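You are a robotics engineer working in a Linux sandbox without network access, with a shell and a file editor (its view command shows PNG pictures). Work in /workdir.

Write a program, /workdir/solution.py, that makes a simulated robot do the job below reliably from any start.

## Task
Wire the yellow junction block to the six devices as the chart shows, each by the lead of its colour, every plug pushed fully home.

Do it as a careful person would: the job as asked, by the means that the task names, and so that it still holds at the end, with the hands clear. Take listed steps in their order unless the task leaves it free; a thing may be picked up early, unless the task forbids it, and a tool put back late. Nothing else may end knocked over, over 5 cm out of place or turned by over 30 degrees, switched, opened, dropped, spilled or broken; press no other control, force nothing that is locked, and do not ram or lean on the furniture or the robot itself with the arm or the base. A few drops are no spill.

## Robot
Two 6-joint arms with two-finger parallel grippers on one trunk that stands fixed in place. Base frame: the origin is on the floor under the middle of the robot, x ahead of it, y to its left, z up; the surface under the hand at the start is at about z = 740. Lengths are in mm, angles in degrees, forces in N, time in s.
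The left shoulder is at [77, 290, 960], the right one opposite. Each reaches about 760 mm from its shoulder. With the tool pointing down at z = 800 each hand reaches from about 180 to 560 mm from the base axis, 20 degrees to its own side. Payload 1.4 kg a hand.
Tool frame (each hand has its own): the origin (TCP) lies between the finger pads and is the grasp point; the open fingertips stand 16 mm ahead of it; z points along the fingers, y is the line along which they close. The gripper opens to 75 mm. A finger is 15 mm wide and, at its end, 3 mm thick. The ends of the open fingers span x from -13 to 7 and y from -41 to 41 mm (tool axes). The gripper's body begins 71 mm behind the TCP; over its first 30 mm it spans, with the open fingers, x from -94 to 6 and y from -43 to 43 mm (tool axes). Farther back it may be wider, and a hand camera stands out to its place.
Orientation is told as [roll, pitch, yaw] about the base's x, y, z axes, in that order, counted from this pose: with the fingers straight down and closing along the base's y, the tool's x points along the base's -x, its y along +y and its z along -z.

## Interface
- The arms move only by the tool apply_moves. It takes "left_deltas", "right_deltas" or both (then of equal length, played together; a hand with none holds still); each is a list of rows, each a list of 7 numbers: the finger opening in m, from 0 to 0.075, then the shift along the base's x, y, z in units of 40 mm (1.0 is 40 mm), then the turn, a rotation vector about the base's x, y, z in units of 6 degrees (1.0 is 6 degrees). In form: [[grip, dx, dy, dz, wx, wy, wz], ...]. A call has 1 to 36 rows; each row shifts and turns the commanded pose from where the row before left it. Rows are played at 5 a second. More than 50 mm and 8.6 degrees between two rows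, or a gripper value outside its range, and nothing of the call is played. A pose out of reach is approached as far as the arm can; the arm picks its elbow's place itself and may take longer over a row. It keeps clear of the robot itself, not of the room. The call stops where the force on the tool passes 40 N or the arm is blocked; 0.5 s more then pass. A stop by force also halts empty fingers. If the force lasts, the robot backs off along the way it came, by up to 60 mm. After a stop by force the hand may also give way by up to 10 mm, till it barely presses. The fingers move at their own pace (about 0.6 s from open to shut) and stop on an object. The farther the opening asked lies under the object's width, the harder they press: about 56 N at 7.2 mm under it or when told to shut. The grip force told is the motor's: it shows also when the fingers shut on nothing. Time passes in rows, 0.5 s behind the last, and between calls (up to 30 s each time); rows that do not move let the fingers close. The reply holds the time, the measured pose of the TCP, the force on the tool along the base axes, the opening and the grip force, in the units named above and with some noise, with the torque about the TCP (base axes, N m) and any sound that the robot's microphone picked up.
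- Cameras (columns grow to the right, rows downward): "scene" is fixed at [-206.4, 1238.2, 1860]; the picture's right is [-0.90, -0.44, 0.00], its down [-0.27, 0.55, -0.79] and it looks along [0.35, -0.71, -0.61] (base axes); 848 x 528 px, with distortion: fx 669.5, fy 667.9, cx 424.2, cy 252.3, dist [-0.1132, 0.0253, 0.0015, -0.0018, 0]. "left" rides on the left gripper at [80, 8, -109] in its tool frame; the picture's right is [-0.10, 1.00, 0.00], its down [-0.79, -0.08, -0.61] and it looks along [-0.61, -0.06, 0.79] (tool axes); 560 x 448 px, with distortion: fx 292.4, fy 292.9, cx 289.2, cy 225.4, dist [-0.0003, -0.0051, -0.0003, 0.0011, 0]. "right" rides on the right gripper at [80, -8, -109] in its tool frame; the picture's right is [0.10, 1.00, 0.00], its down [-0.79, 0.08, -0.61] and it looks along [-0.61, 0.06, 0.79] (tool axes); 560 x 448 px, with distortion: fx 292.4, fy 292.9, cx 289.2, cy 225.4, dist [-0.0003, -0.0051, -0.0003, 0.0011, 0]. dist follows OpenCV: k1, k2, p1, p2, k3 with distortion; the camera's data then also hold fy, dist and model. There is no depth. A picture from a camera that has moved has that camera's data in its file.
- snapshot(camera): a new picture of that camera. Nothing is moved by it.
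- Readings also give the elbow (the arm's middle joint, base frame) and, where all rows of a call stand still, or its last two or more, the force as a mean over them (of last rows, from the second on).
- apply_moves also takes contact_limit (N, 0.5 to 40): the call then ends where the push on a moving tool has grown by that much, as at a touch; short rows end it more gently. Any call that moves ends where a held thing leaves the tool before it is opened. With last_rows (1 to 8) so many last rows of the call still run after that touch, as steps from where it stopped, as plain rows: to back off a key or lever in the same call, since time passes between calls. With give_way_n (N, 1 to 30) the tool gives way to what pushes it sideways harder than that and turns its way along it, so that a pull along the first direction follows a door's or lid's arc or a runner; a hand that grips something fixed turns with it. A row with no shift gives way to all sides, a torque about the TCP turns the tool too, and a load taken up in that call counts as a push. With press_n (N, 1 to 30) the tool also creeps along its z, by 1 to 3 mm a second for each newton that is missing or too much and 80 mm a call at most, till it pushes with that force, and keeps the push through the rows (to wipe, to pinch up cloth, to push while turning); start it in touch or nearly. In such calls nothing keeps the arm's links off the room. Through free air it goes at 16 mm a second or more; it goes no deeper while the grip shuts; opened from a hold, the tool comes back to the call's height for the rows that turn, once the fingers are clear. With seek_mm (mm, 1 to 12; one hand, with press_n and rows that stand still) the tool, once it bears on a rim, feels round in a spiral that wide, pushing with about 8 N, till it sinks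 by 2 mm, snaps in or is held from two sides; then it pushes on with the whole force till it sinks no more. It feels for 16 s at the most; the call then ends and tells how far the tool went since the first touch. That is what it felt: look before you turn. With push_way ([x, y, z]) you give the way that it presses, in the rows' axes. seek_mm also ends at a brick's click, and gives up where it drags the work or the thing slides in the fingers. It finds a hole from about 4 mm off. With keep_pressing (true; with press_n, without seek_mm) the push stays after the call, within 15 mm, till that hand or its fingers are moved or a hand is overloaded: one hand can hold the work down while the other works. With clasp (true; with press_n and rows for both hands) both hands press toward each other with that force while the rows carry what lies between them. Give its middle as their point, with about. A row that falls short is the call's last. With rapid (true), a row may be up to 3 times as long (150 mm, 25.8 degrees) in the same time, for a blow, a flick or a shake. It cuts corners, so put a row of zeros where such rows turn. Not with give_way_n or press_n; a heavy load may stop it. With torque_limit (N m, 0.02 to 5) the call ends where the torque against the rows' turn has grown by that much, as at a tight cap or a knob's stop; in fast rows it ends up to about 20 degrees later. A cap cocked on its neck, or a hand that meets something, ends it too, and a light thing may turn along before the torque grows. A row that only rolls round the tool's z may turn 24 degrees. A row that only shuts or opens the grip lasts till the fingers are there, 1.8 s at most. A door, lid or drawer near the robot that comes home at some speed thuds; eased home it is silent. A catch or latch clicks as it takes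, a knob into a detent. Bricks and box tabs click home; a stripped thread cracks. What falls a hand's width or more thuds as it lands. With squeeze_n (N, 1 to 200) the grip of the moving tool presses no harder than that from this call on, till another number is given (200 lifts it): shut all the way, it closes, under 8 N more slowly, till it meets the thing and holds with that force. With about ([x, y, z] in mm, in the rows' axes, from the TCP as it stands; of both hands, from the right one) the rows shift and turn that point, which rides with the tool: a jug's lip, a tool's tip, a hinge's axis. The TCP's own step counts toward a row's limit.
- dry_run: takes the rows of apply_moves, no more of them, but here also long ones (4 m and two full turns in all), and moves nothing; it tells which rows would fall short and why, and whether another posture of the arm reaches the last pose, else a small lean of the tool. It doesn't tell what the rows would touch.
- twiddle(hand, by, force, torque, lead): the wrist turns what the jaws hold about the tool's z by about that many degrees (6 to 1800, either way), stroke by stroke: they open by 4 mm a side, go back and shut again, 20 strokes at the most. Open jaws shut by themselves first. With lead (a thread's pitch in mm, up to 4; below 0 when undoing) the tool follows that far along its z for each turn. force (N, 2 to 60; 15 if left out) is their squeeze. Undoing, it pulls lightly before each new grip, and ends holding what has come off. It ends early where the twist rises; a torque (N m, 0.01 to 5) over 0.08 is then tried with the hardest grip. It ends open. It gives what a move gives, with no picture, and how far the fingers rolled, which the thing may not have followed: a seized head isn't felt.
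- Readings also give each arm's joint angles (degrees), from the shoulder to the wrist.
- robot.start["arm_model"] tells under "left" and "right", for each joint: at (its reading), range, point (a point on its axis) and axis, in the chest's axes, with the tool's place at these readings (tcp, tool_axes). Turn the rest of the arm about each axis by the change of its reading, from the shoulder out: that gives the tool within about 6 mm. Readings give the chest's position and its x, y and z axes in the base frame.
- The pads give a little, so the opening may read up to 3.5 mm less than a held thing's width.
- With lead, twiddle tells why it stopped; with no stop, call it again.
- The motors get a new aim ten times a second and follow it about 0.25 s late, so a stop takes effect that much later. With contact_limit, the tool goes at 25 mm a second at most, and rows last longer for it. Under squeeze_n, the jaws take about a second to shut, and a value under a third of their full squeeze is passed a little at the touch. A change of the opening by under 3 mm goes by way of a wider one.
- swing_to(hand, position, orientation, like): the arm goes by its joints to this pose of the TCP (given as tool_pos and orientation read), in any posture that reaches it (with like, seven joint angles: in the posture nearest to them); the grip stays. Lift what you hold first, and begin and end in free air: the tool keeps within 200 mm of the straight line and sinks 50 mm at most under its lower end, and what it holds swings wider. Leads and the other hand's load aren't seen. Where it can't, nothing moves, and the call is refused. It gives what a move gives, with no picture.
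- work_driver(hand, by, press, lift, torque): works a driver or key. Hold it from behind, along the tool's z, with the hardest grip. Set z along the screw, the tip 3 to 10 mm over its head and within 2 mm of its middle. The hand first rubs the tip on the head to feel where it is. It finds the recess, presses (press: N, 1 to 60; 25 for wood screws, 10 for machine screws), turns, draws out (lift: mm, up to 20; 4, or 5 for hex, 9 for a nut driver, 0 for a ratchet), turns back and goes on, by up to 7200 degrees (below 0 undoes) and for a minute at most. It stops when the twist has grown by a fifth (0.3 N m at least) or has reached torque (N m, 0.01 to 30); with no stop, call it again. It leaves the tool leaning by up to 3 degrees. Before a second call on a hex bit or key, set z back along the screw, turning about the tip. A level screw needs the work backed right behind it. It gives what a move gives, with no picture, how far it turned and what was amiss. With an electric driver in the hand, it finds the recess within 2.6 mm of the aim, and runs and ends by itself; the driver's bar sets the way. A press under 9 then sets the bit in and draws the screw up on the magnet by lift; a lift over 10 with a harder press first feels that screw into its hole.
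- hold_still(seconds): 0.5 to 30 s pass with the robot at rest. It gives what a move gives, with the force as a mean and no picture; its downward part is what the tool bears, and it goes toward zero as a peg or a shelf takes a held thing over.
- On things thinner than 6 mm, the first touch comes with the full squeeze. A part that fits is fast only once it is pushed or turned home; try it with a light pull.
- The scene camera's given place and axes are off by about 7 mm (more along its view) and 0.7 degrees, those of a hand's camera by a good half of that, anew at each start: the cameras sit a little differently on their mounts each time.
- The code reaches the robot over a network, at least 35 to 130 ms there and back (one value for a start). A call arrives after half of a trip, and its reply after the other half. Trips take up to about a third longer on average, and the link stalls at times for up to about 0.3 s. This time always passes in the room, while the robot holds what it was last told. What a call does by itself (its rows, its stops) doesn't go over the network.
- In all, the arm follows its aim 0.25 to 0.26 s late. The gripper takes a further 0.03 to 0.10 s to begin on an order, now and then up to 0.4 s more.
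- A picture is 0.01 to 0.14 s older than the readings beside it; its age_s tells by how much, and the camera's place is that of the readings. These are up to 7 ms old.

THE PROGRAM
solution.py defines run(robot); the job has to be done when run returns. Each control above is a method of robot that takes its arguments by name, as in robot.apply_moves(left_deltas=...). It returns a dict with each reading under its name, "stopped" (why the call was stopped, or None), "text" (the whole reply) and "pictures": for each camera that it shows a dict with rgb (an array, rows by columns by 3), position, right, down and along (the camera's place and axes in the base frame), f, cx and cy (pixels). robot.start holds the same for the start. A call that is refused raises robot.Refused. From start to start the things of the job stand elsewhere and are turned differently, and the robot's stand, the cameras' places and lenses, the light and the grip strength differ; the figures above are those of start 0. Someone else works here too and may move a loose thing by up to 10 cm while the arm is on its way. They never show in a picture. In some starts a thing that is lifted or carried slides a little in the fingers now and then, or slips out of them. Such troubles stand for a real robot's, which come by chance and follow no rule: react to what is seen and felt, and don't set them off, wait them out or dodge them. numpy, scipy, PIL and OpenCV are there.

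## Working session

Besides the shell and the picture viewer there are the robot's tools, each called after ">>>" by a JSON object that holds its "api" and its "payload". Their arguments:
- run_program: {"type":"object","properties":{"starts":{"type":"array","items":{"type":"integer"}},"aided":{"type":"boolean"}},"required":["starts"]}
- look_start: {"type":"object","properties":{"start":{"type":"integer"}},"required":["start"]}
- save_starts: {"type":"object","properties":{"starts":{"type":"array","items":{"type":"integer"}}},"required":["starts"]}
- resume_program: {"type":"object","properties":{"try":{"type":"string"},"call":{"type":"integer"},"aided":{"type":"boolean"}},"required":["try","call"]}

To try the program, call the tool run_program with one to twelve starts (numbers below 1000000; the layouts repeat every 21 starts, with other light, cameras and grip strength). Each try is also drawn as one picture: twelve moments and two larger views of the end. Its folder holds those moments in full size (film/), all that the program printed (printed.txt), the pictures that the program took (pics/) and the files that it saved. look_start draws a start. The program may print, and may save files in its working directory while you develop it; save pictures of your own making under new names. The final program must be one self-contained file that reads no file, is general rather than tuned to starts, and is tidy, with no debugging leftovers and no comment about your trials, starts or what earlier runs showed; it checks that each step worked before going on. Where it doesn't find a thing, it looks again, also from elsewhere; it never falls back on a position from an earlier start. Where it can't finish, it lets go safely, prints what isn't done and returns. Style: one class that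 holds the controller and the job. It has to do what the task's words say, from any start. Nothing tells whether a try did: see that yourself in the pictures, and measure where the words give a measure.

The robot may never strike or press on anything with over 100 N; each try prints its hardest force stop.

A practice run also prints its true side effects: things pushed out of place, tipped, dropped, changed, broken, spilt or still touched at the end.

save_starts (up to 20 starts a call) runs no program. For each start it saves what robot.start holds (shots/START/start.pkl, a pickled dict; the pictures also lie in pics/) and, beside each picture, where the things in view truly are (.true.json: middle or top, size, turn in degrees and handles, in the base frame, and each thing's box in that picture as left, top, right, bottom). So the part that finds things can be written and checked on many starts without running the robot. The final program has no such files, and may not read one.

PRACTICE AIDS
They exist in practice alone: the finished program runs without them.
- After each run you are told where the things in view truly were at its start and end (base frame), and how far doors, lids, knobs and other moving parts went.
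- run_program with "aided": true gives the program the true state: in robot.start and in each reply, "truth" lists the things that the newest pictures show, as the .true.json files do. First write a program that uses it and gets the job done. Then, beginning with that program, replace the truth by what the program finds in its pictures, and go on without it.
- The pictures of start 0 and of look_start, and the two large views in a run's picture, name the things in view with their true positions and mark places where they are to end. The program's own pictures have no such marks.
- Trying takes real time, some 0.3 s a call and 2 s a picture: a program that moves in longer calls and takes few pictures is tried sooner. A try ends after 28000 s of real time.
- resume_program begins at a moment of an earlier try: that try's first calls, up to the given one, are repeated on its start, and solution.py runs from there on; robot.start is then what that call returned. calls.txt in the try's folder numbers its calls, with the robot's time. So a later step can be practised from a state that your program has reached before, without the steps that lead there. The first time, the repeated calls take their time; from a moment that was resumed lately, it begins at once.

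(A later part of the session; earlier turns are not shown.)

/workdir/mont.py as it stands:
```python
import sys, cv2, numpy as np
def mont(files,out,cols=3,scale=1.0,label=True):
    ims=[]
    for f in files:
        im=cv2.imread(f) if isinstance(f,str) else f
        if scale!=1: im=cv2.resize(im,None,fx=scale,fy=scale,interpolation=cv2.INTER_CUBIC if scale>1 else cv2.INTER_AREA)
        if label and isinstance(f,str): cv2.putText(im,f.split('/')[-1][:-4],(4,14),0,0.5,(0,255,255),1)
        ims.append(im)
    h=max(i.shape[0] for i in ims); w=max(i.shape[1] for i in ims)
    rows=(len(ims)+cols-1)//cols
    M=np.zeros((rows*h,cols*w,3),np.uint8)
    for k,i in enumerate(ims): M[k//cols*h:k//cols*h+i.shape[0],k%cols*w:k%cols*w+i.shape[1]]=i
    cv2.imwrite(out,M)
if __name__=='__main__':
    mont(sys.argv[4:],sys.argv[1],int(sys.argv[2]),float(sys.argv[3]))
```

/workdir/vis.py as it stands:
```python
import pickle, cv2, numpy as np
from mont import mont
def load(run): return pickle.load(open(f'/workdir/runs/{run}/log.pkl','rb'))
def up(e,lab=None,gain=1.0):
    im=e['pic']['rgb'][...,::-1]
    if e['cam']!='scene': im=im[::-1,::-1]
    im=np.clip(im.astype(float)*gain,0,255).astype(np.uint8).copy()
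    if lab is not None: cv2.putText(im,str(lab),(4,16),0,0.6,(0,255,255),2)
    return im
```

View /workdir/tmp/a.png

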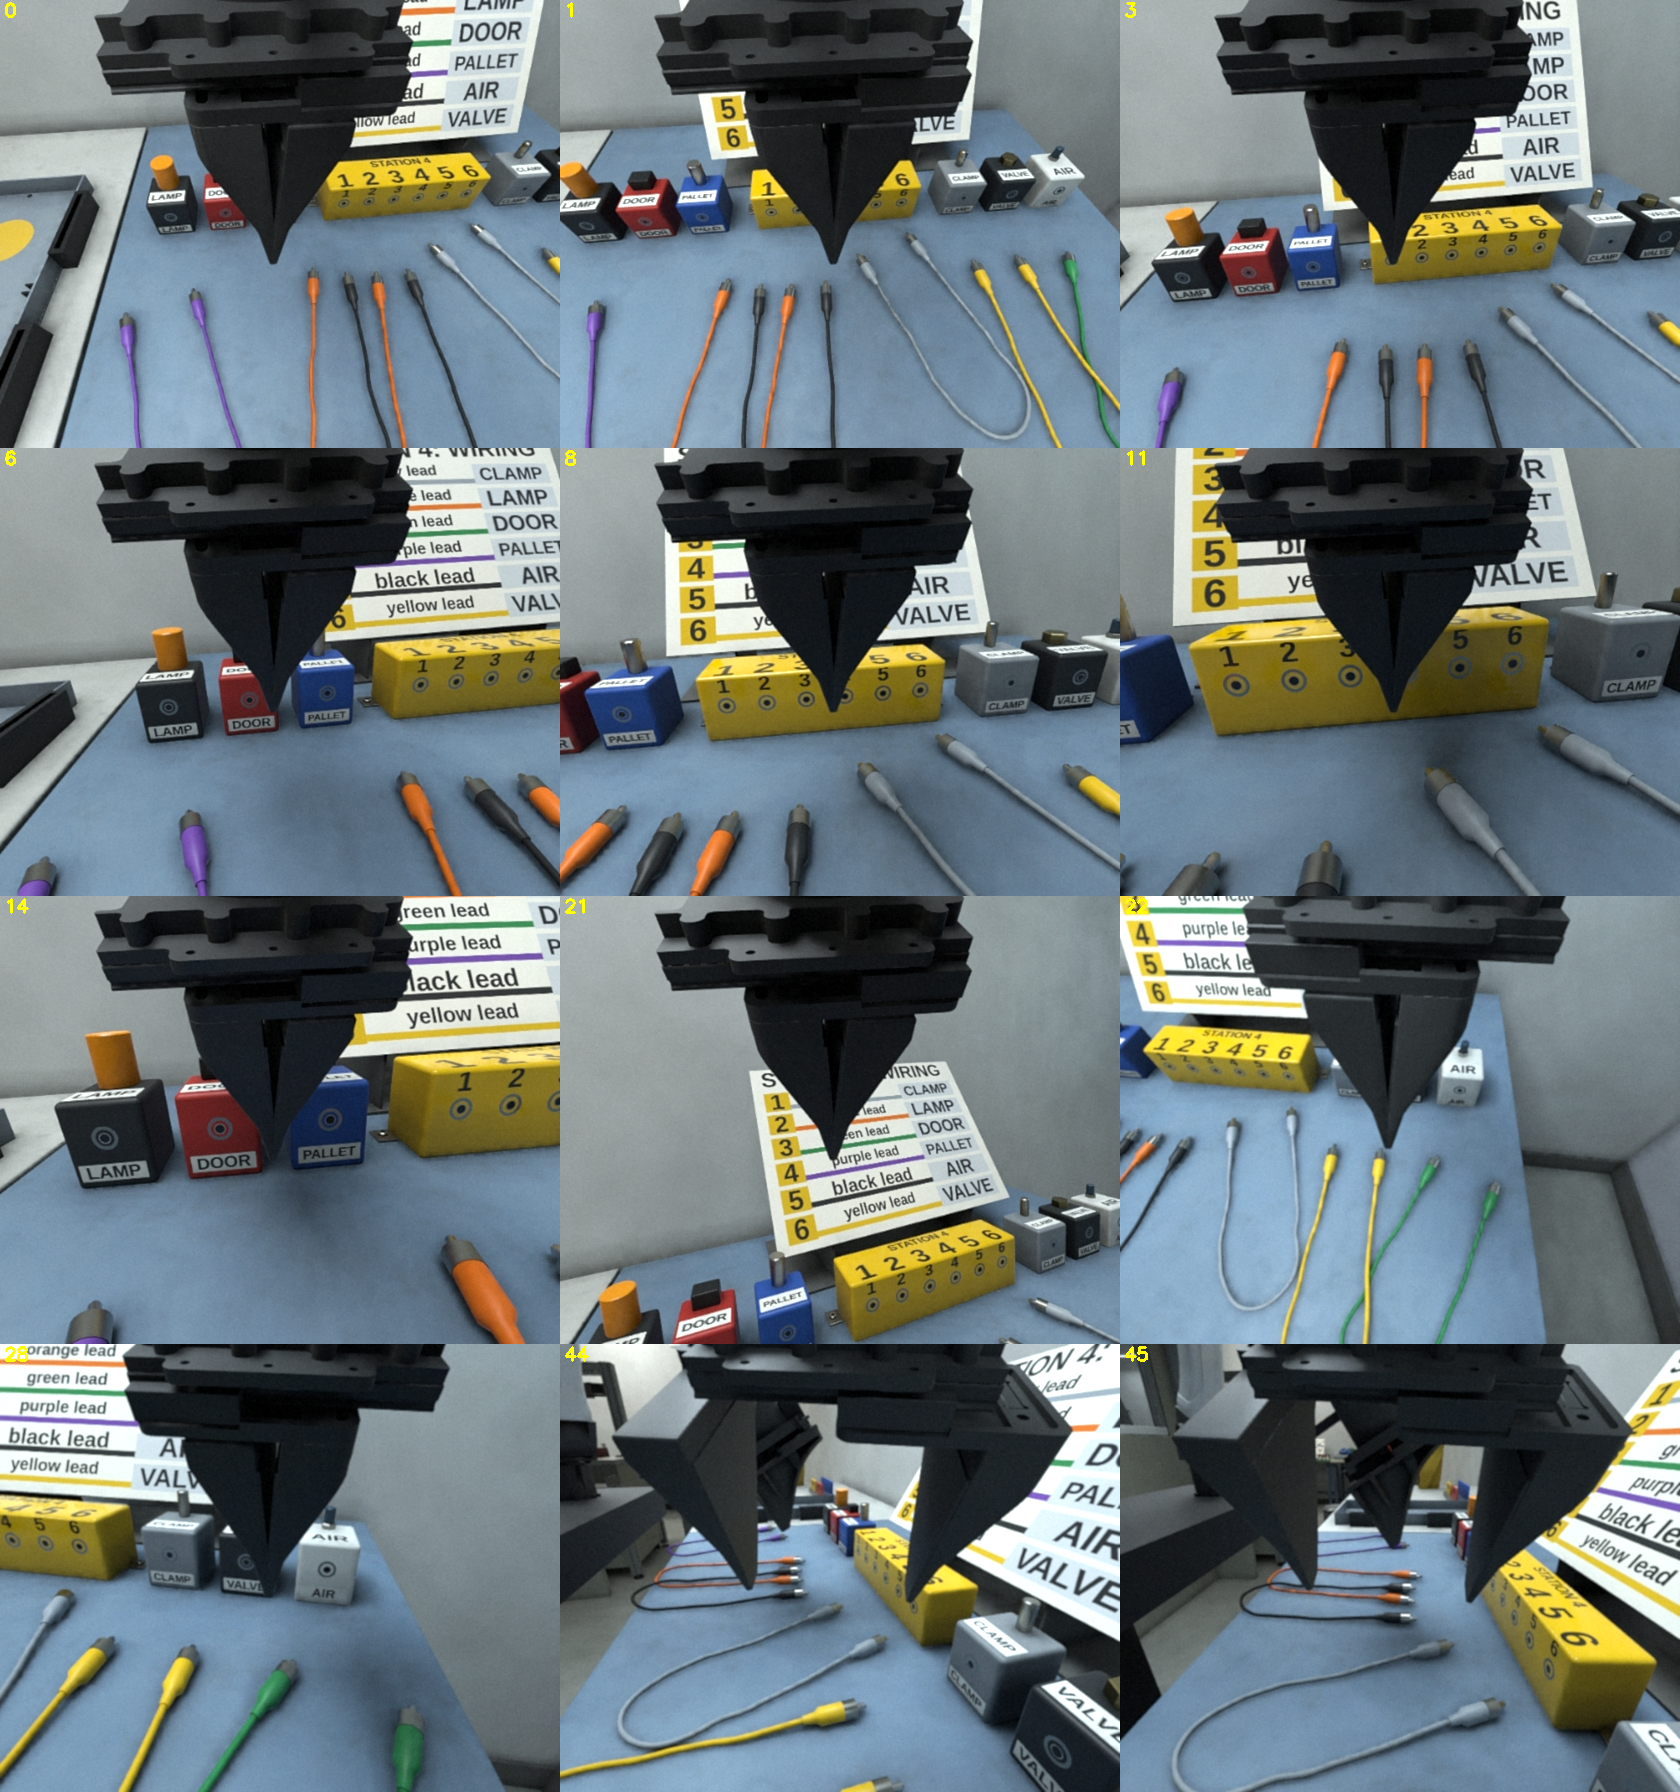

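```bash
cd /workdir; python3 - <<'E'
from vis import *
ims=[]
for r in ['004_start5','004_start9']:
    L=load(r)['log']
    ims.append(cv2.resize(up(L[45],None,2.5)[60:230,170:340],None,fx=3.5,fy=3.5,interpolation=cv2.INTER_CUBIC))
L=load('004_start9')['log']
ims.append(cv2.resize(up(L[46],None,1.8)[20:320,330:630],None,fx=2,fy=2,interpolation=cv2.INTER_CUBIC))
mont(ims,'tmp/a.png',3)
E
```

```text
(no output)
```

View /workdir/tmp/a.png

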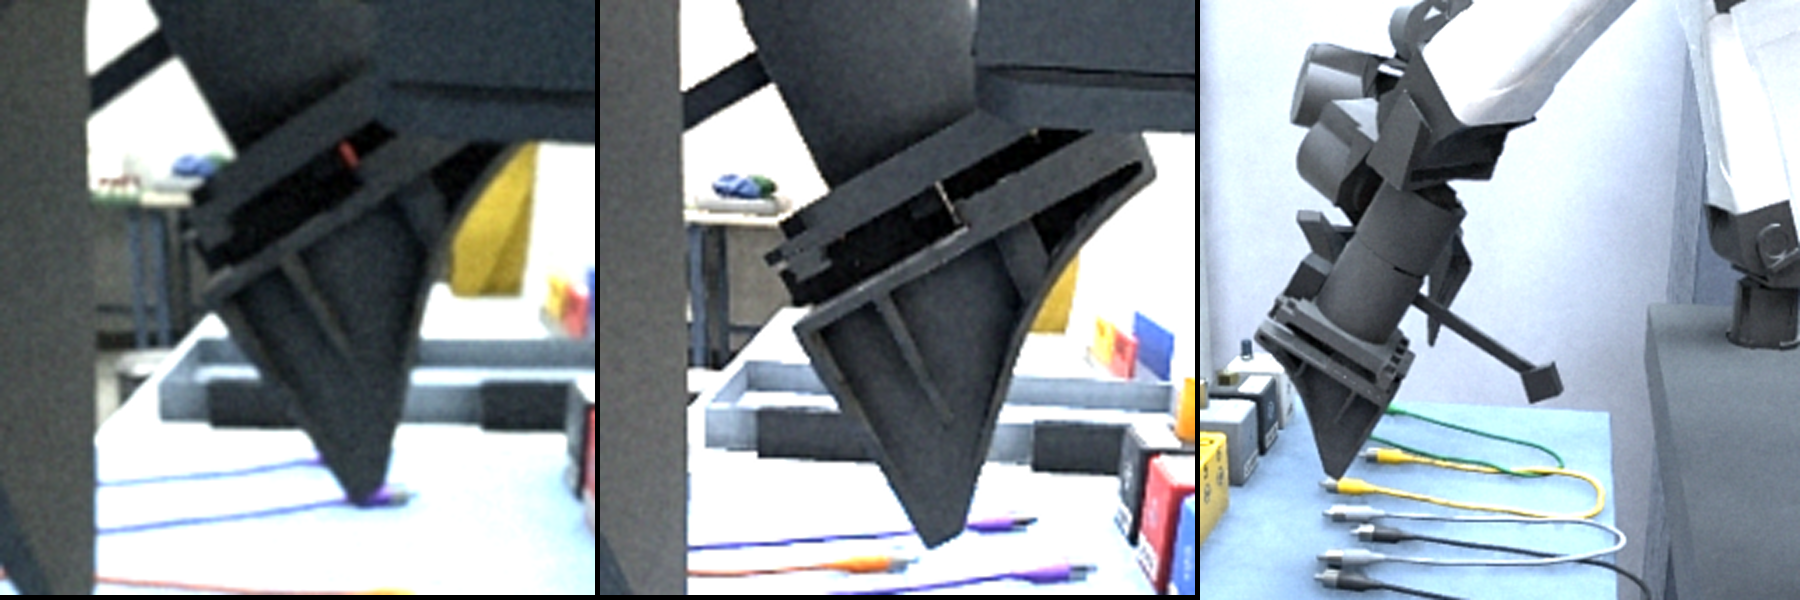

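```bash
cd /workdir; cat > geo.py <<'E'
import numpy as np, cv2
from scipy.spatial.transform import Rotation as Rot
R0=np.diag([-1.,1,-1])
def ori(rpy): return Rot.from_euler('xyz',rpy,degrees=True).as_matrix()@R0
def K(p): return np.array([[p['f'],0,p['cx']],[0,p['fy'],p['cy']],[0,0,1]])
def pose(p):
    R=np.stack([p['right'],p['down'],p['along']],1); u,_,v=np.linalg.svd(R); return u@v,np.array(p['position'],float)
def norm(p,uv): return cv2.undistortPoints(np.asarray(uv,float).reshape(-1,1,2),K(p),np.array(p['dist'])).reshape(-1,2)
def proj(p,R,t,X):
    c=(np.atleast_2d(X)-t)@R; x=c[:,0]/c[:,2]; y=c[:,1]/c[:,2]; k1,k2,p1,p2,_=p['dist']; r2=x*x+y*y; g=1+k1*r2+k2*r2*r2
    return np.stack([p['f']*(x*g+2*p1*x*y+p2*(r2+2*x*x))+p['cx'],p['fy']*(y*g+p1*(r2+2*y*y)+2*p2*x*y)+p['cy']],1)
E
cat > sfm.py <<'E'
import sys
from vis import *; from geo import *
from scipy.optimize import least_squares
import scipy.sparse as sp
run=sys.argv[1]
L=load(run)['log'][:44]
masks={}
for h in ('left','right'):
    st=np.stack([cv2.cvtColor(e['pic']['rgb'],cv2.COLOR_RGB2GRAY) for e in L if e['cam']==h])
    m=(np.percentile(st,70,axis=0)<85).astype(np.uint8)
    masks[h]=1-cv2.dilate(m,np.ones((15,15),np.uint8))
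sift=cv2.SIFT_create(contrastThreshold=0.02,enable_precise_upscale=True)
F=[]
for e in L:
    g=cv2.cvtColor(e['pic']['rgb'],cv2.COLOR_RGB2GRAY)
    kp,de=sift.detectAndCompute(g,masks[e['cam']]*255)
    keep=[i for i,k in enumerate(kp) if k.size<12]
    uv=np.array([kp[i].pt for i in keep]); de=de[keep]; de=np.sqrt(de/de.sum(1,keepdims=True))
    F.append((norm(e['pic'],uv),de.astype(np.float32)))
P=[pose(e['pic']) for e in L]
par={}
def find(a):
    while par.setdefault(a,a)!=a: a=par[a]
    return a
bf=cv2.BFMatcher()
for i in range(len(L)):
    for j in range(i):
        m=bf.knnMatch(F[i][1],F[j][1],k=2)
        m=[a for a,b in m if a.distance<0.7*b.distance]
        if len(m)<15: continue
        a=F[i][0][[x.queryIdx for x in m]]; b=F[j][0][[x.trainIdx for x in m]]
        E,inl=cv2.findEssentialMat(a,b,np.eye(3),cv2.RANSAC,0.999,0.7/292)
        if inl is None or inl.sum()<14: continue
        for x,k in zip(m,inl.ravel()):
            if k: par[find((i,x.queryIdx))]=find((j,x.trainIdx))
tr={}
for a in list(par): tr.setdefault(find(a),[]).append(a)
def tri(t,P):
    A=np.zeros((3,3));b=np.zeros(3)
    for i,k in t:
        d=P[i][0]@np.r_[F[i][0][k],1]; d/=np.linalg.norm(d); M=np.eye(3)-np.outer(d,d); A+=M; b+=M@P[i][1]
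    return np.linalg.solve(A+1e-9*np.eye(3),b)
T=[];X=[]
for t in tr.values():
    if len(t)<3 or len({i for i,_ in t})<len(t): continue
    x=tri(t,P)
    if 200<x[0]<900 and abs(x[1])<700 and 680<x[2]<1150: T.append(t);X.append(x)
X=np.array(X); print(len(T),'tracks')
ci=np.array([i for t in T for i,k in t]); pi=np.array([n for n,t in enumerate(T) for _ in t]); ob=np.array([F[i][0][k] for t in T for i,k in t])
Rs=np.array([p[0] for p in P]); ts=np.array([p[1] for p in P]); Rr=Rs.copy(); tr0=ts.copy()
N=len(L)
def skew(v):
    S=np.zeros(v.shape[:-1]+(3,3)); S[...,0,1]=-v[...,2];S[...,0,2]=v[...,1];S[...,1,0]=v[...,2];S[...,1,2]=-v[...,0];S[...,2,0]=-v[...,1];S[...,2,1]=v[...,0]; return S
import scipy.sparse.linalg as spl
for it,sc in enumerate([30]*4+[10]*4+[3]*4+[1]*6+[0.5]*10):
    d=X[pi]-ts[ci]; c=np.einsum('nji,nj->ni',Rs[ci],d); r=(c[:,:2]/c[:,2:]-ob)*292
    J=np.zeros((len(r),2,3)); J[:,0,0]=J[:,1,1]=292/c[:,2]; J[:,:,2]=-292*c[:,:2]/c[:,2:]**2
    JX=np.einsum('nab,ncb->nac',J,Rs[ci]); Jw=JX@skew(d)
    e=np.linalg.norm(r,axis=1); w=1/np.sqrt(1+(e/sc)**2)/0.4
    B=np.concatenate([-JX,Jw,JX],2)*w[:,None,None]
    cols=np.concatenate([ci[:,None]*6+np.arange(6),6*N+pi[:,None]*3+np.arange(3)],1)
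    A=sp.csr_matrix((B.ravel(),(np.repeat(np.arange(2*len(r)),9),np.repeat(cols,2,0).ravel())),shape=(2*len(r),6*N+3*len(X)))
    pw=np.r_[np.tile([1/8]*3+[1/0.08]*3,N),np.full(3*len(X),1e-2)]**2
    pr=np.r_[np.concatenate([ts-tr0,Rot.from_matrix(Rs@Rr.transpose(0,2,1)).as_rotvec()],1).ravel(),np.zeros(3*len(X))]
    dx=spl.spsolve((A.T@A+sp.diags(pw)).tocsc(),-A.T@(r*w[:,None]).ravel()-pw*pr)
    dc=dx[:6*N].reshape(N,6); ts+=dc[:,:3]; Rs=Rot.from_rotvec(dc[:,3:]).as_matrix()@Rs; X+=dx[6*N:].reshape(-1,3)
print('median err',np.median(e))
cnt=[int(((ci==i)&(e<1)).sum()) for i in range(N)]
if len(sys.argv)>2:
  for i in range(N): print(i,cnt[i],np.round(ts[i]-tr0[i],1),np.round(Rot.from_matrix(Rs[i]@Rr[i].T).as_rotvec(degrees=True),2),L[i]['read'][L[i]['cam']+'_joint angles'])
pickle.dump((Rs,ts,X,cnt),open(f'tmp/sfm_{run}.pkl','wb'))
E
time python3 sfm.py 004_start5 v; python3 sfm.py 004_start0;  python3 sfm.py 004_start9
```

```text
880 tracks
median err 0.20165073964543082
0 68 [-2.8  1.9 -4.8] [-0.27 -2.6  -0.74] [9.3, 9.9, 0.0, 92.9, 77.1, 90.1, 9.0]
1 40 [-4.1  2.7 -2.9] [-0.6  -2.16 -0.71] [37.4, 28.0, 0.0, 68.4, 83.5, 89.9, 37.1]
2 108 [-4.5  4.3 -1. ] [-0.62 -1.93 -0.8 ] [46.4, 27.3, 0.0, 81.2, 57.1, 104.1, 44.6]
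3 91 [-2.5  3.9 -1.2] [-0.5  -2.16 -0.69] [30.9, 8.9, 0.0, 106.2, 47.8, 100.4, 29.4]
4 168 [-0.4  2.2 -1.9] [-0.09 -2.39 -0.71] [3.6, -1.3, 0.0, 117.4, 44.0, 91.5, 3.4]
5 59 [1.1 0.4 1.4] [ 0.25 -2.25 -0.47] [-18.6, 5.0, 0.0, 129.9, 19.4, 74.2, -29.8]
6 163 [0.  1.3 1. ] [-0.12 -2.32 -0.71] [3.9, 6.7, 0.0, 131.6, 11.7, 91.8, 3.0]
7 117 [-2.2  1.8  1.2] [-0.42 -2.18 -0.82] [27.0, 13.7, 0.0, 122.6, 16.4, 103.0, 23.5]
8 76 [-3.7  3.5  1.6] [-0.55 -1.91 -0.85] [42.4, 27.6, 0.0, 101.8, 27.5, 109.6, 38.1]
9 87 [-4.4  4.3  2.4] [-0.64 -1.66 -0.79] [50.6, 41.8, 0.0, 79.1, 32.6, 104.7, 27.3]
10 92 [-4.4  4.   2.4] [-0.46 -1.79 -0.83] [44.6, 56.8, 0.0, 63.0, 37.5, 110.4, 40.2]
11 66 [-3.1  3.5  2.8] [-0.43 -1.85 -0.62] [37.6, 44.6, 0.0, 86.5, 24.5, 108.0, 33.7]
12 87 [-2.   3.1  3.1] [-0.37 -1.97 -0.67] [28.6, 35.9, 0.0, 102.3, 15.1, 104.1, 25.4]
13 105 [-1.4  1.9  2.9] [-0.24 -2.1  -0.58] [18.1, 30.1, 0.0, 112.4, 9.0, 99.2, 15.9]
14 126 [-0.4  1.1  2.4] [-0.11 -2.18 -0.59] [6.3, 26.9, 0.0, 117.8, 5.6, 93.3, 5.5]
15 92 [-0.2 -0.1  1.9] [ 0.02 -2.26 -0.51] [-4.8, 26.7, 0.0, 117.9, 5.4, 87.8, -4.1]
16 19 [ 5.2  0.8 11.5] [-0.16  0.21 -0.66] [3.1, 21.5, 0.0, 126.2, 5.1, 77.3, -23.4]
17 80 [-1.9  3.4  3. ] [-0.28 -2.   -0.68] [26.0, 28.6, 0.0, 113.3, 19.9, 114.3, 51.8]
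18 71 [-0.   2.9  2.3] [-0.51 -2.22 -0.6 ] [30.4, 24.0, 0.0, 122.7, 3.2, 90.4, 0.4]
19 87 [-1.6  4.   2.4] [-0.54 -1.98 -0.7 ] [40.2, 10.8, 0.0, 132.8, -1.1, 116.8, 30.6]
20 147 [-3.8  3.7  1. ] [-0.58 -1.98 -0.66] [41.6, -2.5, 0.0, 124.4, 16.5, 120.4, 29.9]
21 81 [-3.3  2.8 -0.1] [-0.35 -2.29 -0.5 ] [17.8, -16.8, 0.0, 123.4, 28.2, 92.2, 2.2]
22 102 [ 0.4 -0.   0.4] [0.36 2.88 1.22] [8.8, 9.8, 0.0, 92.8, 77.1, 89.5, 8.8]
23 52 [ 4.6 -4.6  0. ] [-2.39  2.57  1.01] [37.3, 28.3, 0.0, 67.8, 83.6, 89.8, 37.2]
24 128 [  4.9 -10.1  -3.5] [-3.95  2.39  1.19] [46.4, 27.7, 0.0, 80.3, 57.9, 104.1, 44.6]
25 136 [ 1.3 -6.3 -1.6] [-2.58  3.06  1.2 ] [30.9, 9.4, 0.0, 105.4, 48.0, 100.2, 29.5]
26 144 [-1.9  1.7 -1.6] [-0.13  3.21  1.27] [3.9, -1.2, 0.0, 117.1, 44.4, 91.4, 3.8]
27 65 [-1.8  8.2 -3.2] [1.49 2.51 1.07] [-18.2, 4.8, 0.0, 130.2, 19.1, 74.2, -29.6]
28 159 [-1.4  1.5 -2.1] [-0.44  3.19  1.34] [3.8, 6.7, 0.0, 131.3, 12.0, 91.6, 3.1]
29 116 [ 1.  -6.9 -1.3] [-2.49  3.15  1.35] [26.6, 14.0, 0.0, 122.4, 16.2, 102.5, 23.1]
30 91 [  4.8 -12.2  -2.3] [-3.89  2.66  1.24] [42.4, 28.0, 0.0, 101.8, 27.1, 109.5, 38.1]
31 102 [  9.1 -13.7  -4. ] [-4.64  1.86  1.26] [50.7, 41.8, 0.0, 79.1, 32.6, 104.9, 27.1]
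32 78 [  6.6 -15.2  -2.4] [-4.23  2.68  1.2 ] [44.5, 57.2, 0.0, 62.1, 38.2, 110.4, 40.2]
33 85 [  4.4 -13.2  -1. ] [-3.6   3.02  1.16] [37.4, 44.2, 0.0, 87.0, 24.6, 107.9, 33.5]
34 80 [ 2.1 -9.9 -0.3] [-2.81  3.26  1.15] [28.6, 35.9, 0.0, 102.0, 15.6, 104.1, 25.3]
35 105 [-0.  -5.7  0.1] [-1.83  3.33  1.16] [18.1, 30.2, 0.0, 112.3, 9.0, 99.2, 15.8]
36 60 [-1.3 -1.2  0.1] [-0.64  3.48  1.22] [6.1, 27.5, 0.0, 117.4, 5.7, 93.3, 5.2]
37 56 [-3.1  3.2  1.4] [0.29 3.56 1.22] [-4.8, 27.0, 0.0, 117.8, 5.4, 87.9, -4.2]
38 26 [ 0.2  2.  -1.4] [-0.13  2.86  1.06] [2.8, 21.2, 0.0, 126.1, 5.6, 76.9, -23.7]
39 35 [-0.7 -8.3  0.1] [-2.28  3.95  1.14] [26.0, 28.5, 0.0, 113.0, 20.4, 114.4, 51.8]
40 12 [ 2.1 59.9 11.4] [-14.52   5.36 -10.85] [30.4, 24.1, 0.0, 122.6, 3.4, 90.4, 0.5]
41 127 [  5.  -12.6  -4.6] [-4.18  2.7   1.06] [40.6, 10.9, 0.0, 132.8, -1.0, 117.5, 31.0]
42 259 [  3.9 -11.1  -7.7] [-4.54  2.57  0.93] [42.1, -2.0, 0.0, 124.1, 16.4, 120.7, 30.3]
43 158 [ 0.2 -2.8 -7.7] [-2.19  2.85  1.16] [18.2, -16.5, 0.0, 123.3, 28.3, 92.3, 2.3]
1139 tracks
median err 0.21468350869238673
1027 tracks
median err 0.1944185745739727
real	0m25.390s
user	0m27.716s
sys	0m0.719s
```

```bash
cd /workdir; cat > kinfit.py <<'E'
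import sys
from vis import *; from geo import *
from scipy.optimize import least_squares
IDX=[0,1,3,4,5,6]
def chain(m,q,chest=np.array([0,0,960.])):
    R=np.eye(3); t=np.zeros(3); ax=[];pt=[]
    for j in IDX:
        a=np.array(m['axis'][j]); a=a/np.linalg.norm(a); p=np.array(m['point'][j])
        ax.append(R@a); pt.append(R@p+t+chest)
        Q=Rot.from_rotvec(a*np.radians(q[j]-m['at'][j])).as_matrix()
        t=R@(p-Q@p)+t; R=R@Q
    return np.array(ax),np.array(pt),R@np.array(m['tcp'])+t+chest,R@np.array(m['tool_axes']).T
if __name__=='__main__':
  for run in ['004_start5','004_start0','004_start9']:
    D=load(run); L=D['log'][:44]; Rs,ts,X,cnt=pickle.load(open(f'tmp/sfm_{run}.pkl','rb'))
    ok=[i for i in range(44) if cnt[i]>=55]
    C=[chain(D['model'][e['cam']],e['read'][e['cam']+'_joint angles']) for e in L]
    print('fk err',np.abs([C[i][2]-L[i]['read'][L[i]['cam']+'_tool_pos'] for i in range(44)]).max(0))
    def gt(i):
        ax,pt,tcp,_=C[i]; com=[(pt[1]+pt[2])/2,(pt[2]+pt[3])/2,pt[4],(pt[5]*2+tcp)/3]; ms=[1.2,1.0,0.6,0.8]; first=[1,2,3,5]
        return np.array([sum(ax[j]@np.cross(c-pt[j],[0,0,-9.81*m]) for c,m,f in zip(com,ms,first) if f>=j)/1000 for j in range(6)])
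    G=[gt(i) for i in range(44)]
    for useg in (0,1):
        def res(x,full=False):
            out=[]
            for i in ok:
                k=0 if L[i]['cam']=='left' else 1
                dq=x[7+12*k:13+12*k]+useg*x[31:37]*G[i]; mt=x[13+12*k:19+12*k]
                R,t=pose(L[i]['pic']); t=t+R@mt[:3]; R=R@Rot.from_rotvec(np.radians(mt[3:])).as_matrix()
                ax,pt,_,_=C[i]
                for j in range(5,-1,-1):
                    Q=Rot.from_rotvec(ax[j]*np.radians(dq[j])).as_matrix(); t=Q@(t-pt[j])+pt[j]; R=Q@R
                Q=Rot.from_rotvec(np.radians(x[3:6])).as_matrix(); c=np.array([500,0,800.])
                R2=Q@Rs[i]; t2=Q@(ts[i]-c)*(1+x[6]/100)+c+x[:3]
                out.append(np.r_[t2-t,Rot.from_matrix(R2@R.T).as_rotvec(degrees=True)])
            out=np.array(out)
            if full: return out
            return np.r_[(out*[1,1,1,5,5,5]).ravel(),x[7:31]/np.tile([3]*6+[3]*3+[0.4]*3,2)*0.5,x[31:]/1]
        s=least_squares(res,np.zeros(37),loss='soft_l1'); x=s.x
        np.set_printoptions(precision=2,suppress=True,linewidth=200)
        print(run,useg,'rms',res(x,True).std(0),'\n  sim',x[:7],'\n  L',x[7:19],'\n  R',x[19:31],'\n  g',x[31:])
    pickle.dump(x,open(f'tmp/kin_{run}.pkl','wb'))
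E
python3 kinfit.py
```

```text
fk err [0.42561903 0.49317585 0.59433815]
004_start5 0 rms [0.5  0.56 0.6  0.09 0.15 0.09] 
  sim [ -4.62 -17.4   -6.59   0.13   1.35  -1.43   1.33] 
  L [ 1.99  0.12  0.26 -1.17 -0.17 -0.19  1.28  3.55 -0.81 -0.1   0.17  0.08] 
  R [-2.38  0.64  0.43  4.13 -1.   -2.09 -2.   -2.05  1.71 -0.51 -0.12 -0.04] 
  g [0. 0. 0. 0. 0. 0.]
004_start5 1 rms [0.49 0.51 0.56 0.08 0.07 0.09] 
  sim [ -5.88 -17.41  -6.17   0.12   1.25  -1.45   1.21] 
  L [ 2.09 -0.61  0.42 -1.36 -0.08 -0.11  1.18  2.57 -0.33 -0.18  0.15  0.07] 
  R [-2.32 -0.1   0.59  3.95 -0.89 -2.   -1.59 -2.94  2.12 -0.6  -0.08 -0.03] 
  g [0.   0.05 0.   0.41 0.39 0.02]
fk err [0.39 0.47 0.51]
004_start0 0 rms [0.33 0.53 0.47 0.08 0.13 0.1 ] 
  sim [-6.77 -4.51 -9.66 -0.47  1.55 -0.28 -1.16] 
  L [ 1.51  1.36 -0.01 -0.64  1.16 -0.62 -1.93 -2.22 -1.46 -0.11 -0.47 -0.22] 
  R [-1.32  1.13  0.35  1.51 -0.43  1.61  3.82  5.37  4.64  0.58 -0.25 -0.34] 
  g [0. 0. 0. 0. 0. 0.]
004_start0 1 rms [0.33 0.42 0.38 0.07 0.05 0.09] 
  sim [-8.03 -4.27 -9.25 -0.47  1.45 -0.29 -1.31] 
  L [ 1.6   0.63  0.17 -0.79  1.23 -0.54 -1.91 -3.18 -0.84 -0.21 -0.46 -0.22] 
  R [-1.24  0.43  0.5   1.37 -0.34  1.72  4.37  4.36  5.19  0.46 -0.22 -0.34] 
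  g [0.   0.05 0.   0.39 0.5  0.01]
fk err [0.59 0.63 0.66]
004_start9 0 rms [0.58 0.48 0.42 0.06 0.11 0.11] 
  sim [ 5.26  4.38 -7.15  0.34  0.28  0.49 -0.16] 
  L [-0.59  0.85  0.17 -1.2  -1.06  0.24  1.11  0.82  0.5  -0.18 -0.24 -0.25] 
  R [ 0.05  1.02  0.1  -1.86 -1.35  1.61 -4.65  0.21  6.55  0.11 -0.27  0.03] 
  g [0. 0. 0. 0. 0. 0.]
004_start9 1 rms [0.49 0.4  0.32 0.05 0.06 0.09] 
  sim [ 4.15  4.7  -6.23  0.35  0.18  0.48 -0.3 ] 
  L [-0.52  0.13  0.24 -1.23 -0.95  0.29  1.1   0.21  1.03 -0.32 -0.27 -0.27] 
  R [ 0.1   0.28  0.19 -1.88 -1.2   1.72 -3.86 -0.38  7.14 -0.03 -0.18  0.05] 
  g [0.   0.05 0.02 0.33 0.83 0.01]
```

```bash
cd /workdir; cat > sfmuse.py <<'E'
from vis import *; from geo import *
def getrun(run):
    D=load(run); L=D['log'][:44]; Rs,ts,X,cnt=pickle.load(open(f'tmp/sfm_{run}.pkl','rb')); x=pickle.load(open(f'tmp/kin_{run}.pkl','rb'))
    Q=Rot.from_rotvec(np.radians(x[3:6])).as_matrix(); c=np.array([500,0,800.])
    f=lambda t:(t-c)@Q.T*(1+x[6]/100)+c+x[:3]
    return D,L,Q@Rs,f(ts),f(X),cnt
def rect(e,R,t,o,a,b,w,h,s):
    u,v=np.meshgrid((np.arange(int(w*s))+.5)/s,(np.arange(int(h*s))+.5)/s)
    X=np.array(o)+u.reshape(-1,1)*np.array(a)+v.reshape(-1,1)*np.array(b)
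    uv=proj(e['pic'],R,t,X).astype(np.float32).reshape(u.shape+(2,))
    return cv2.remap(e['pic']['rgb'][...,::-1].copy(),uv[...,0],uv[...,1],cv2.INTER_CUBIC)
E
python3 - <<'E'
from sfmuse import *
ims=[]
for run in ['004_start5','004_start0','004_start9']:
    D,L,Rs,ts,X,cnt=getrun(run)
    im=np.full((420,1900,3),255,np.uint8)
    for x in range(400,800,20):
        cv2.line(im,(0,int((800-x)*1.0)),(1400,int(800-x)),(220,220,220)); cv2.putText(im,str(x),(0,800-x),0,0.4,(0,0,0))
    for y in range(-400,401,50):
        cv2.line(im,(int((450-y)*1.5),0),(int((450-y)*1.5),420),(220,220,220)); cv2.putText(im,str(y),(int((450-y)*1.5),415),0,0.4,(0,0,0))
    for z in range(720,1100,20):
        cv2.line(im,(1420,1120-z),(1900,1120-z),(220,220,220)); cv2.putText(im,str(z),(1420,1120-z),0,0.4,(0,0,0))
    for p in X:
        col=(255,0,0) if p[2]<748 else (0,0,255) if p[2]<788 else (0,160,0) if p[2]<800 else (0,0,0)
        cv2.circle(im,(int((450-p[1])*1.5),int(800-p[0])),1,col,-1)
        cv2.circle(im,(int(p[0]+1080),int(1120-p[2])),1,col,-1)
    ims.append(im)
mont(ims,'tmp/a.png',1)
E
```

```text
(no output)
```

View /workdir/tmp/a.png

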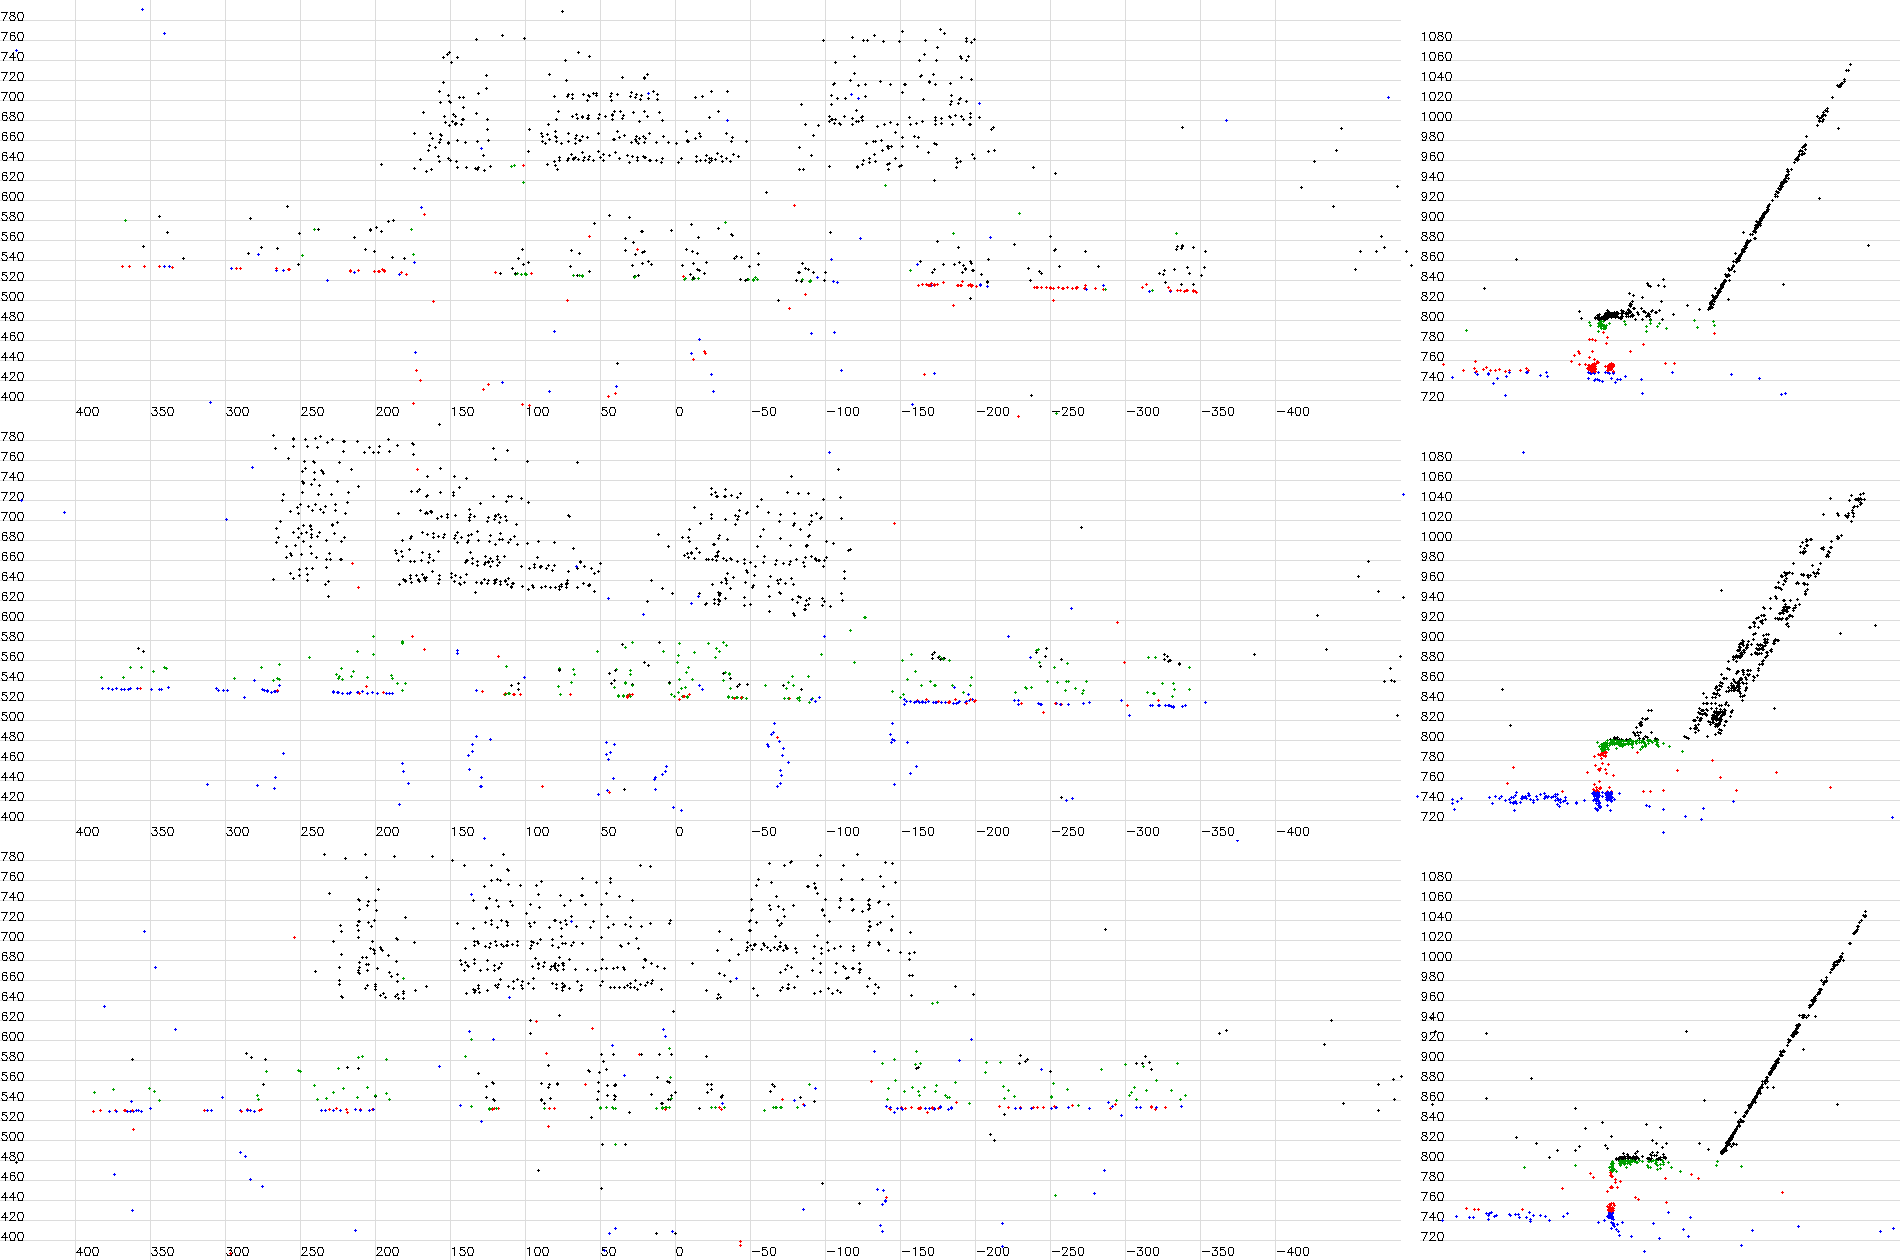

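```bash
cd /workdir; cat >> sfmuse.py <<'E'
def gmask(L,h):
    st=np.stack([cv2.cvtColor(e['pic']['rgb'],cv2.COLOR_RGB2GRAY) for e in L if e['cam']==h])
    m=(np.percentile(st,70,axis=0)<85).astype(np.uint8)
    n,lab,stt,_=cv2.connectedComponentsWithStats(m); m=(lab==lab[400,290]).astype(np.uint8)
    return 1-cv2.dilate(m,np.ones((7,7),np.uint8))
def plane(X):
    S=X[(X[:,2]>738)&(X[:,2]<790)&(X[:,0]>505)&(X[:,0]<540)]
    A=np.c_[np.ones(len(S)),S[:,1]]; w=np.ones(len(S))
    for sc in [10,5,3,2,1,1,.5,.5,.5]:
        c=np.linalg.lstsq(A*w[:,None],S[:,0]*w,rcond=None)[0]; r=A@c-S[:,0]; w=1/(1+(r/sc)**2)
    return c
E
python3 - <<'E'
from sfmuse import *
ims=[]
for run in ['004_start5','004_start0','004_start9']:
    D,L,Rs,ts,X,cnt=getrun(run)
    c=plane(X); print(c)
    a=np.array([-c[1],-1,0]); a/=np.linalg.norm(a); o=np.array([c[0]+c[1]*420,420,820])
    M={h:gmask(L,h) for h in ('left','right')}
    st=[]
    for i,e in enumerate(L):
        if cnt[i]<55 or ts[i][2]>960: continue
        im=rect(e,Rs[i],ts[i],o,a,[0,0,-1],820,100,4.6).astype(np.float32)
        m=rect(dict(pic=dict(e['pic'],rgb=np.dstack([M[e['cam']]*255]*3))),Rs[i],ts[i],o,a,[0,0,-1],820,100,4.6)[...,0]
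        yy=420-np.arange(im.shape[1])/4.6
        m[:,np.abs(yy-ts[i][1])>170]=0
        im[m<250]=np.nan; st.append(im)
    im=np.nan_to_num(np.nanmedian(st,axis=0)); im=np.clip(im*1.3,0,255).astype(np.uint8)
    cv2.imwrite(f'tmp/ortho_{run}.png',im)
    ims+= [im[:,:1886],im[:,1886:]]
mont(ims[:2]+ims[4:],'tmp/a.png',1)
E
```

```text
bash:  1284 Killed                     python3 - <<'E'
from sfmuse import *
ims=[]
for run in ['004_start5','004_start0','004_start9']:
    D,L,Rs,ts,X,cnt=getrun(run)
    c=plane(X); print(c)
    a=np.array([-c[1],-1,0]); a/=np.linalg.norm(a); o=np.array([c[0]+c[1]*420,420,820])
    M={h:gmask(L,h) for h in ('left','right')}
    st=[]
    for i,e in enumerate(L):
        if cnt[i]<55 or ts[i][2]>960: continue
        im=rect(e,Rs[i],ts[i],o,a,[0,0,-1],820,100,4.6).astype(np.float32)
        m=rect(dict(pic=dict(e['pic'],rgb=np.dstack([M[e['cam']]*255]*3))),Rs[i],ts[i],o,a,[0,0,-1],820,100,4.6)[...,0]
        yy=420-np.arange(im.shape[1])/4.6
        m[:,np.abs(yy-ts[i][1])>170]=0
        im[m<250]=np.nan; st.append(im)
    im=np.nan_to_num(np.nanmedian(st,axis=0)); im=np.clip(im*1.3,0,255).astype(np.uint8)
    cv2.imwrite(f'tmp/ortho_{run}.png',im)
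    ims+= [im[:,:1886],im[:,1886:]]
mont(ims[:2]+ims[4:],'tmp/a.png',1)
E
```

View /workdir/tmp/a.png

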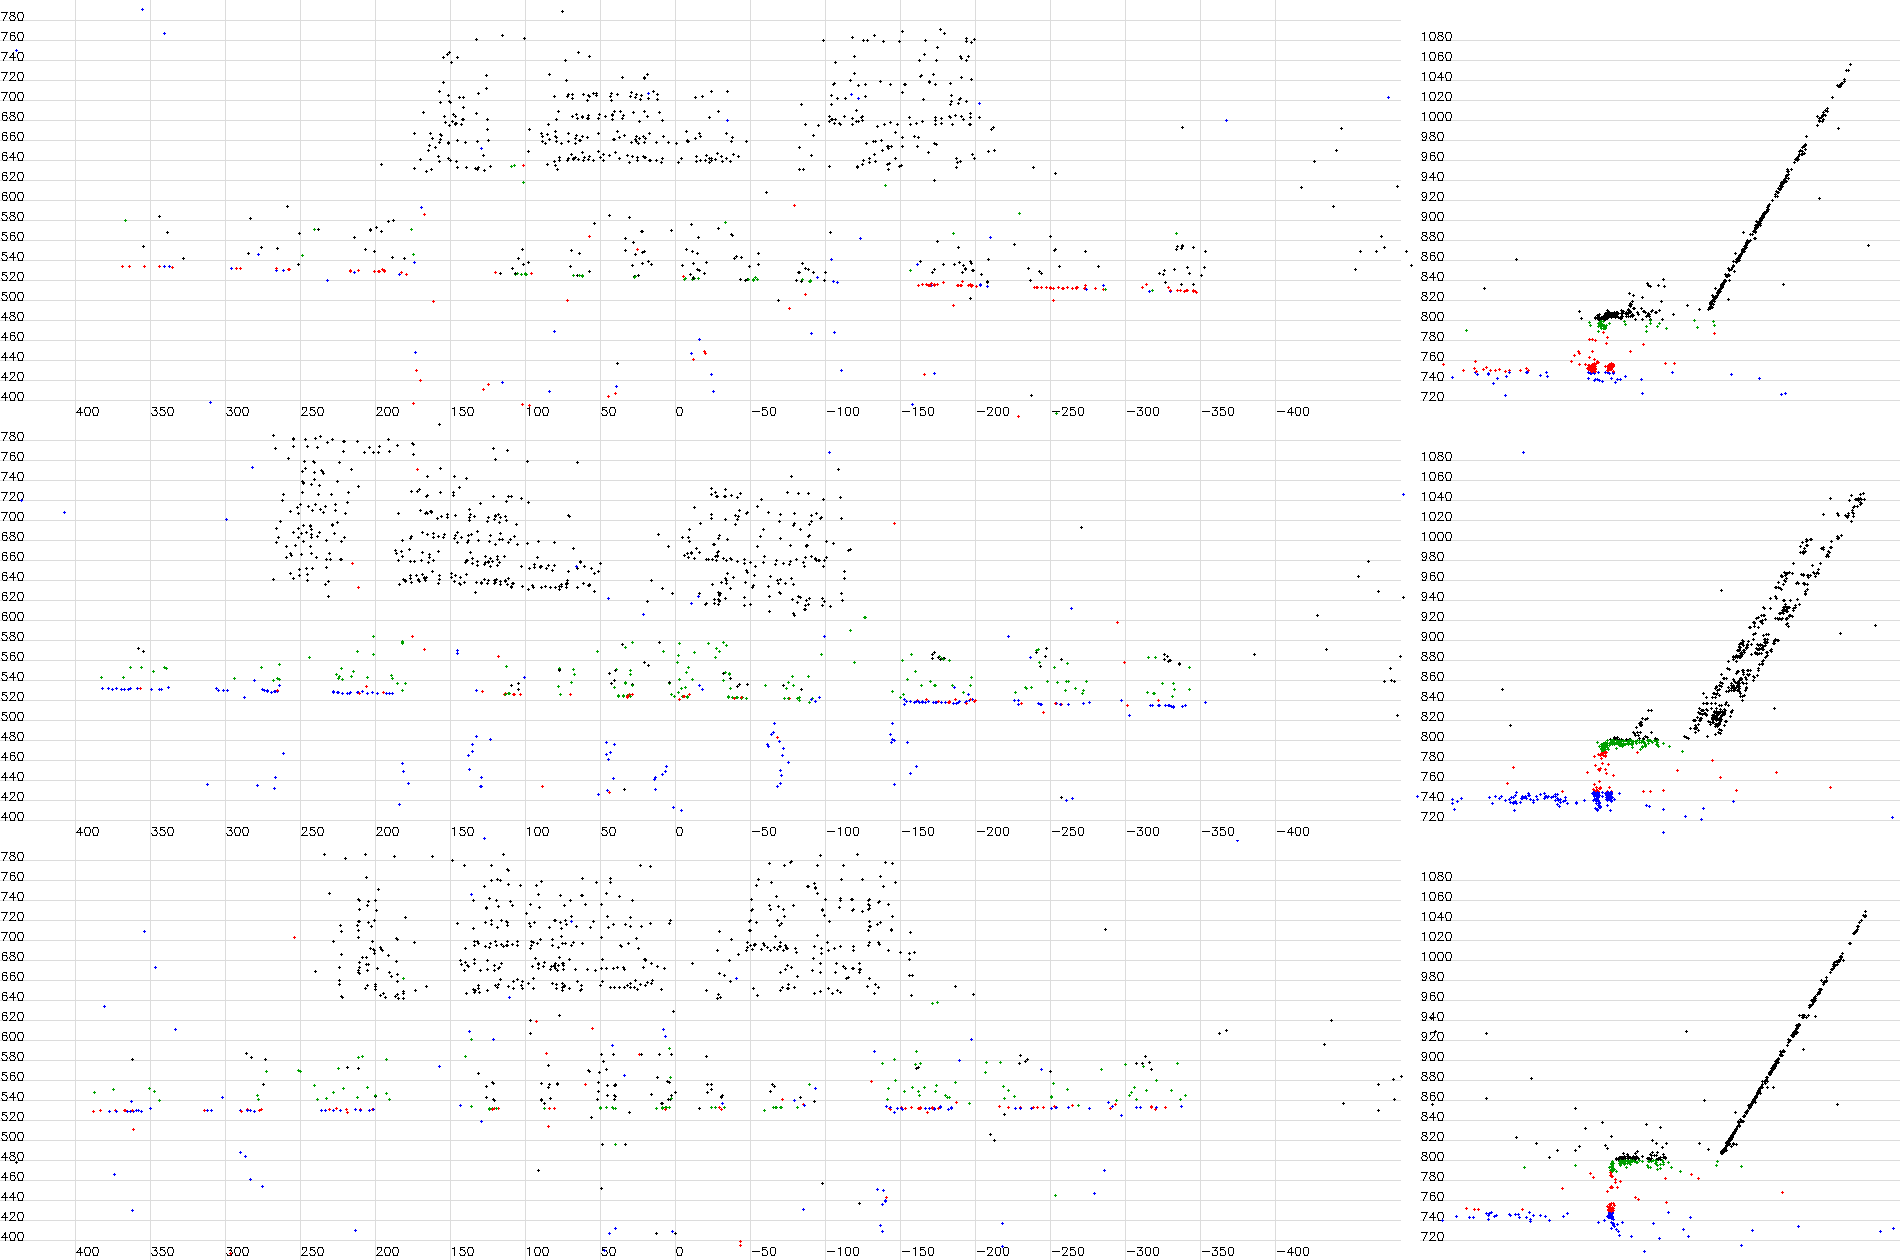

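```bash
cd /workdir; python3 - <<'E'
from sfmuse import *
ims=[]
for run in ['004_start5','004_start0','004_start9']:
    D,L,Rs,ts,X,cnt=getrun(run)
    c=plane(X); print(c)
    a=np.array([-c[1],-1,0]); a/=np.linalg.norm(a); o=np.array([c[0]+c[1]*420,420,820])
    M={h:gmask(L,h) for h in ('left','right')}
    S=0;W=1e-6
    for i,e in enumerate(L):
        if cnt[i]<55 or ts[i][2]>960: continue
        im=rect(e,Rs[i],ts[i],o,a,[0,0,-1],820,100,4).astype(np.float32)
        m=rect(dict(pic=dict(e['pic'],rgb=np.dstack([M[e['cam']]*255]*3))),Rs[i],ts[i],o,a,[0,0,-1],820,100,4)[...,:1]>250
        yy=420-np.arange(im.shape[1])/4
        w=m*(1e12/((yy-ts[i][1])**2+(525-ts[i][0])**2)**2.5)[None,:,None].astype(np.float32)
        S=S+im*w;W=W+w
    im=np.clip(S/W*1.3,0,255).astype(np.uint8)
    cv2.imwrite(f'tmp/ortho_{run}.png',im)
    ims+= [im[:,:1640],im[:,1640:]]
mont(ims[4:],'tmp/a.png',1)
E
```

```text
[5.21167007e+02 3.54007320e-02]
[5.22132667e+02 2.40226162e-02]
[ 5.31047582e+02 -4.95945758e-03]/workdir/sfmuse.py:10: RuntimeWarning: overflow encountered in cast
  uv=proj(e['pic'],R,t,X).astype(np.float32).reshape(u.shape+(2,))
```

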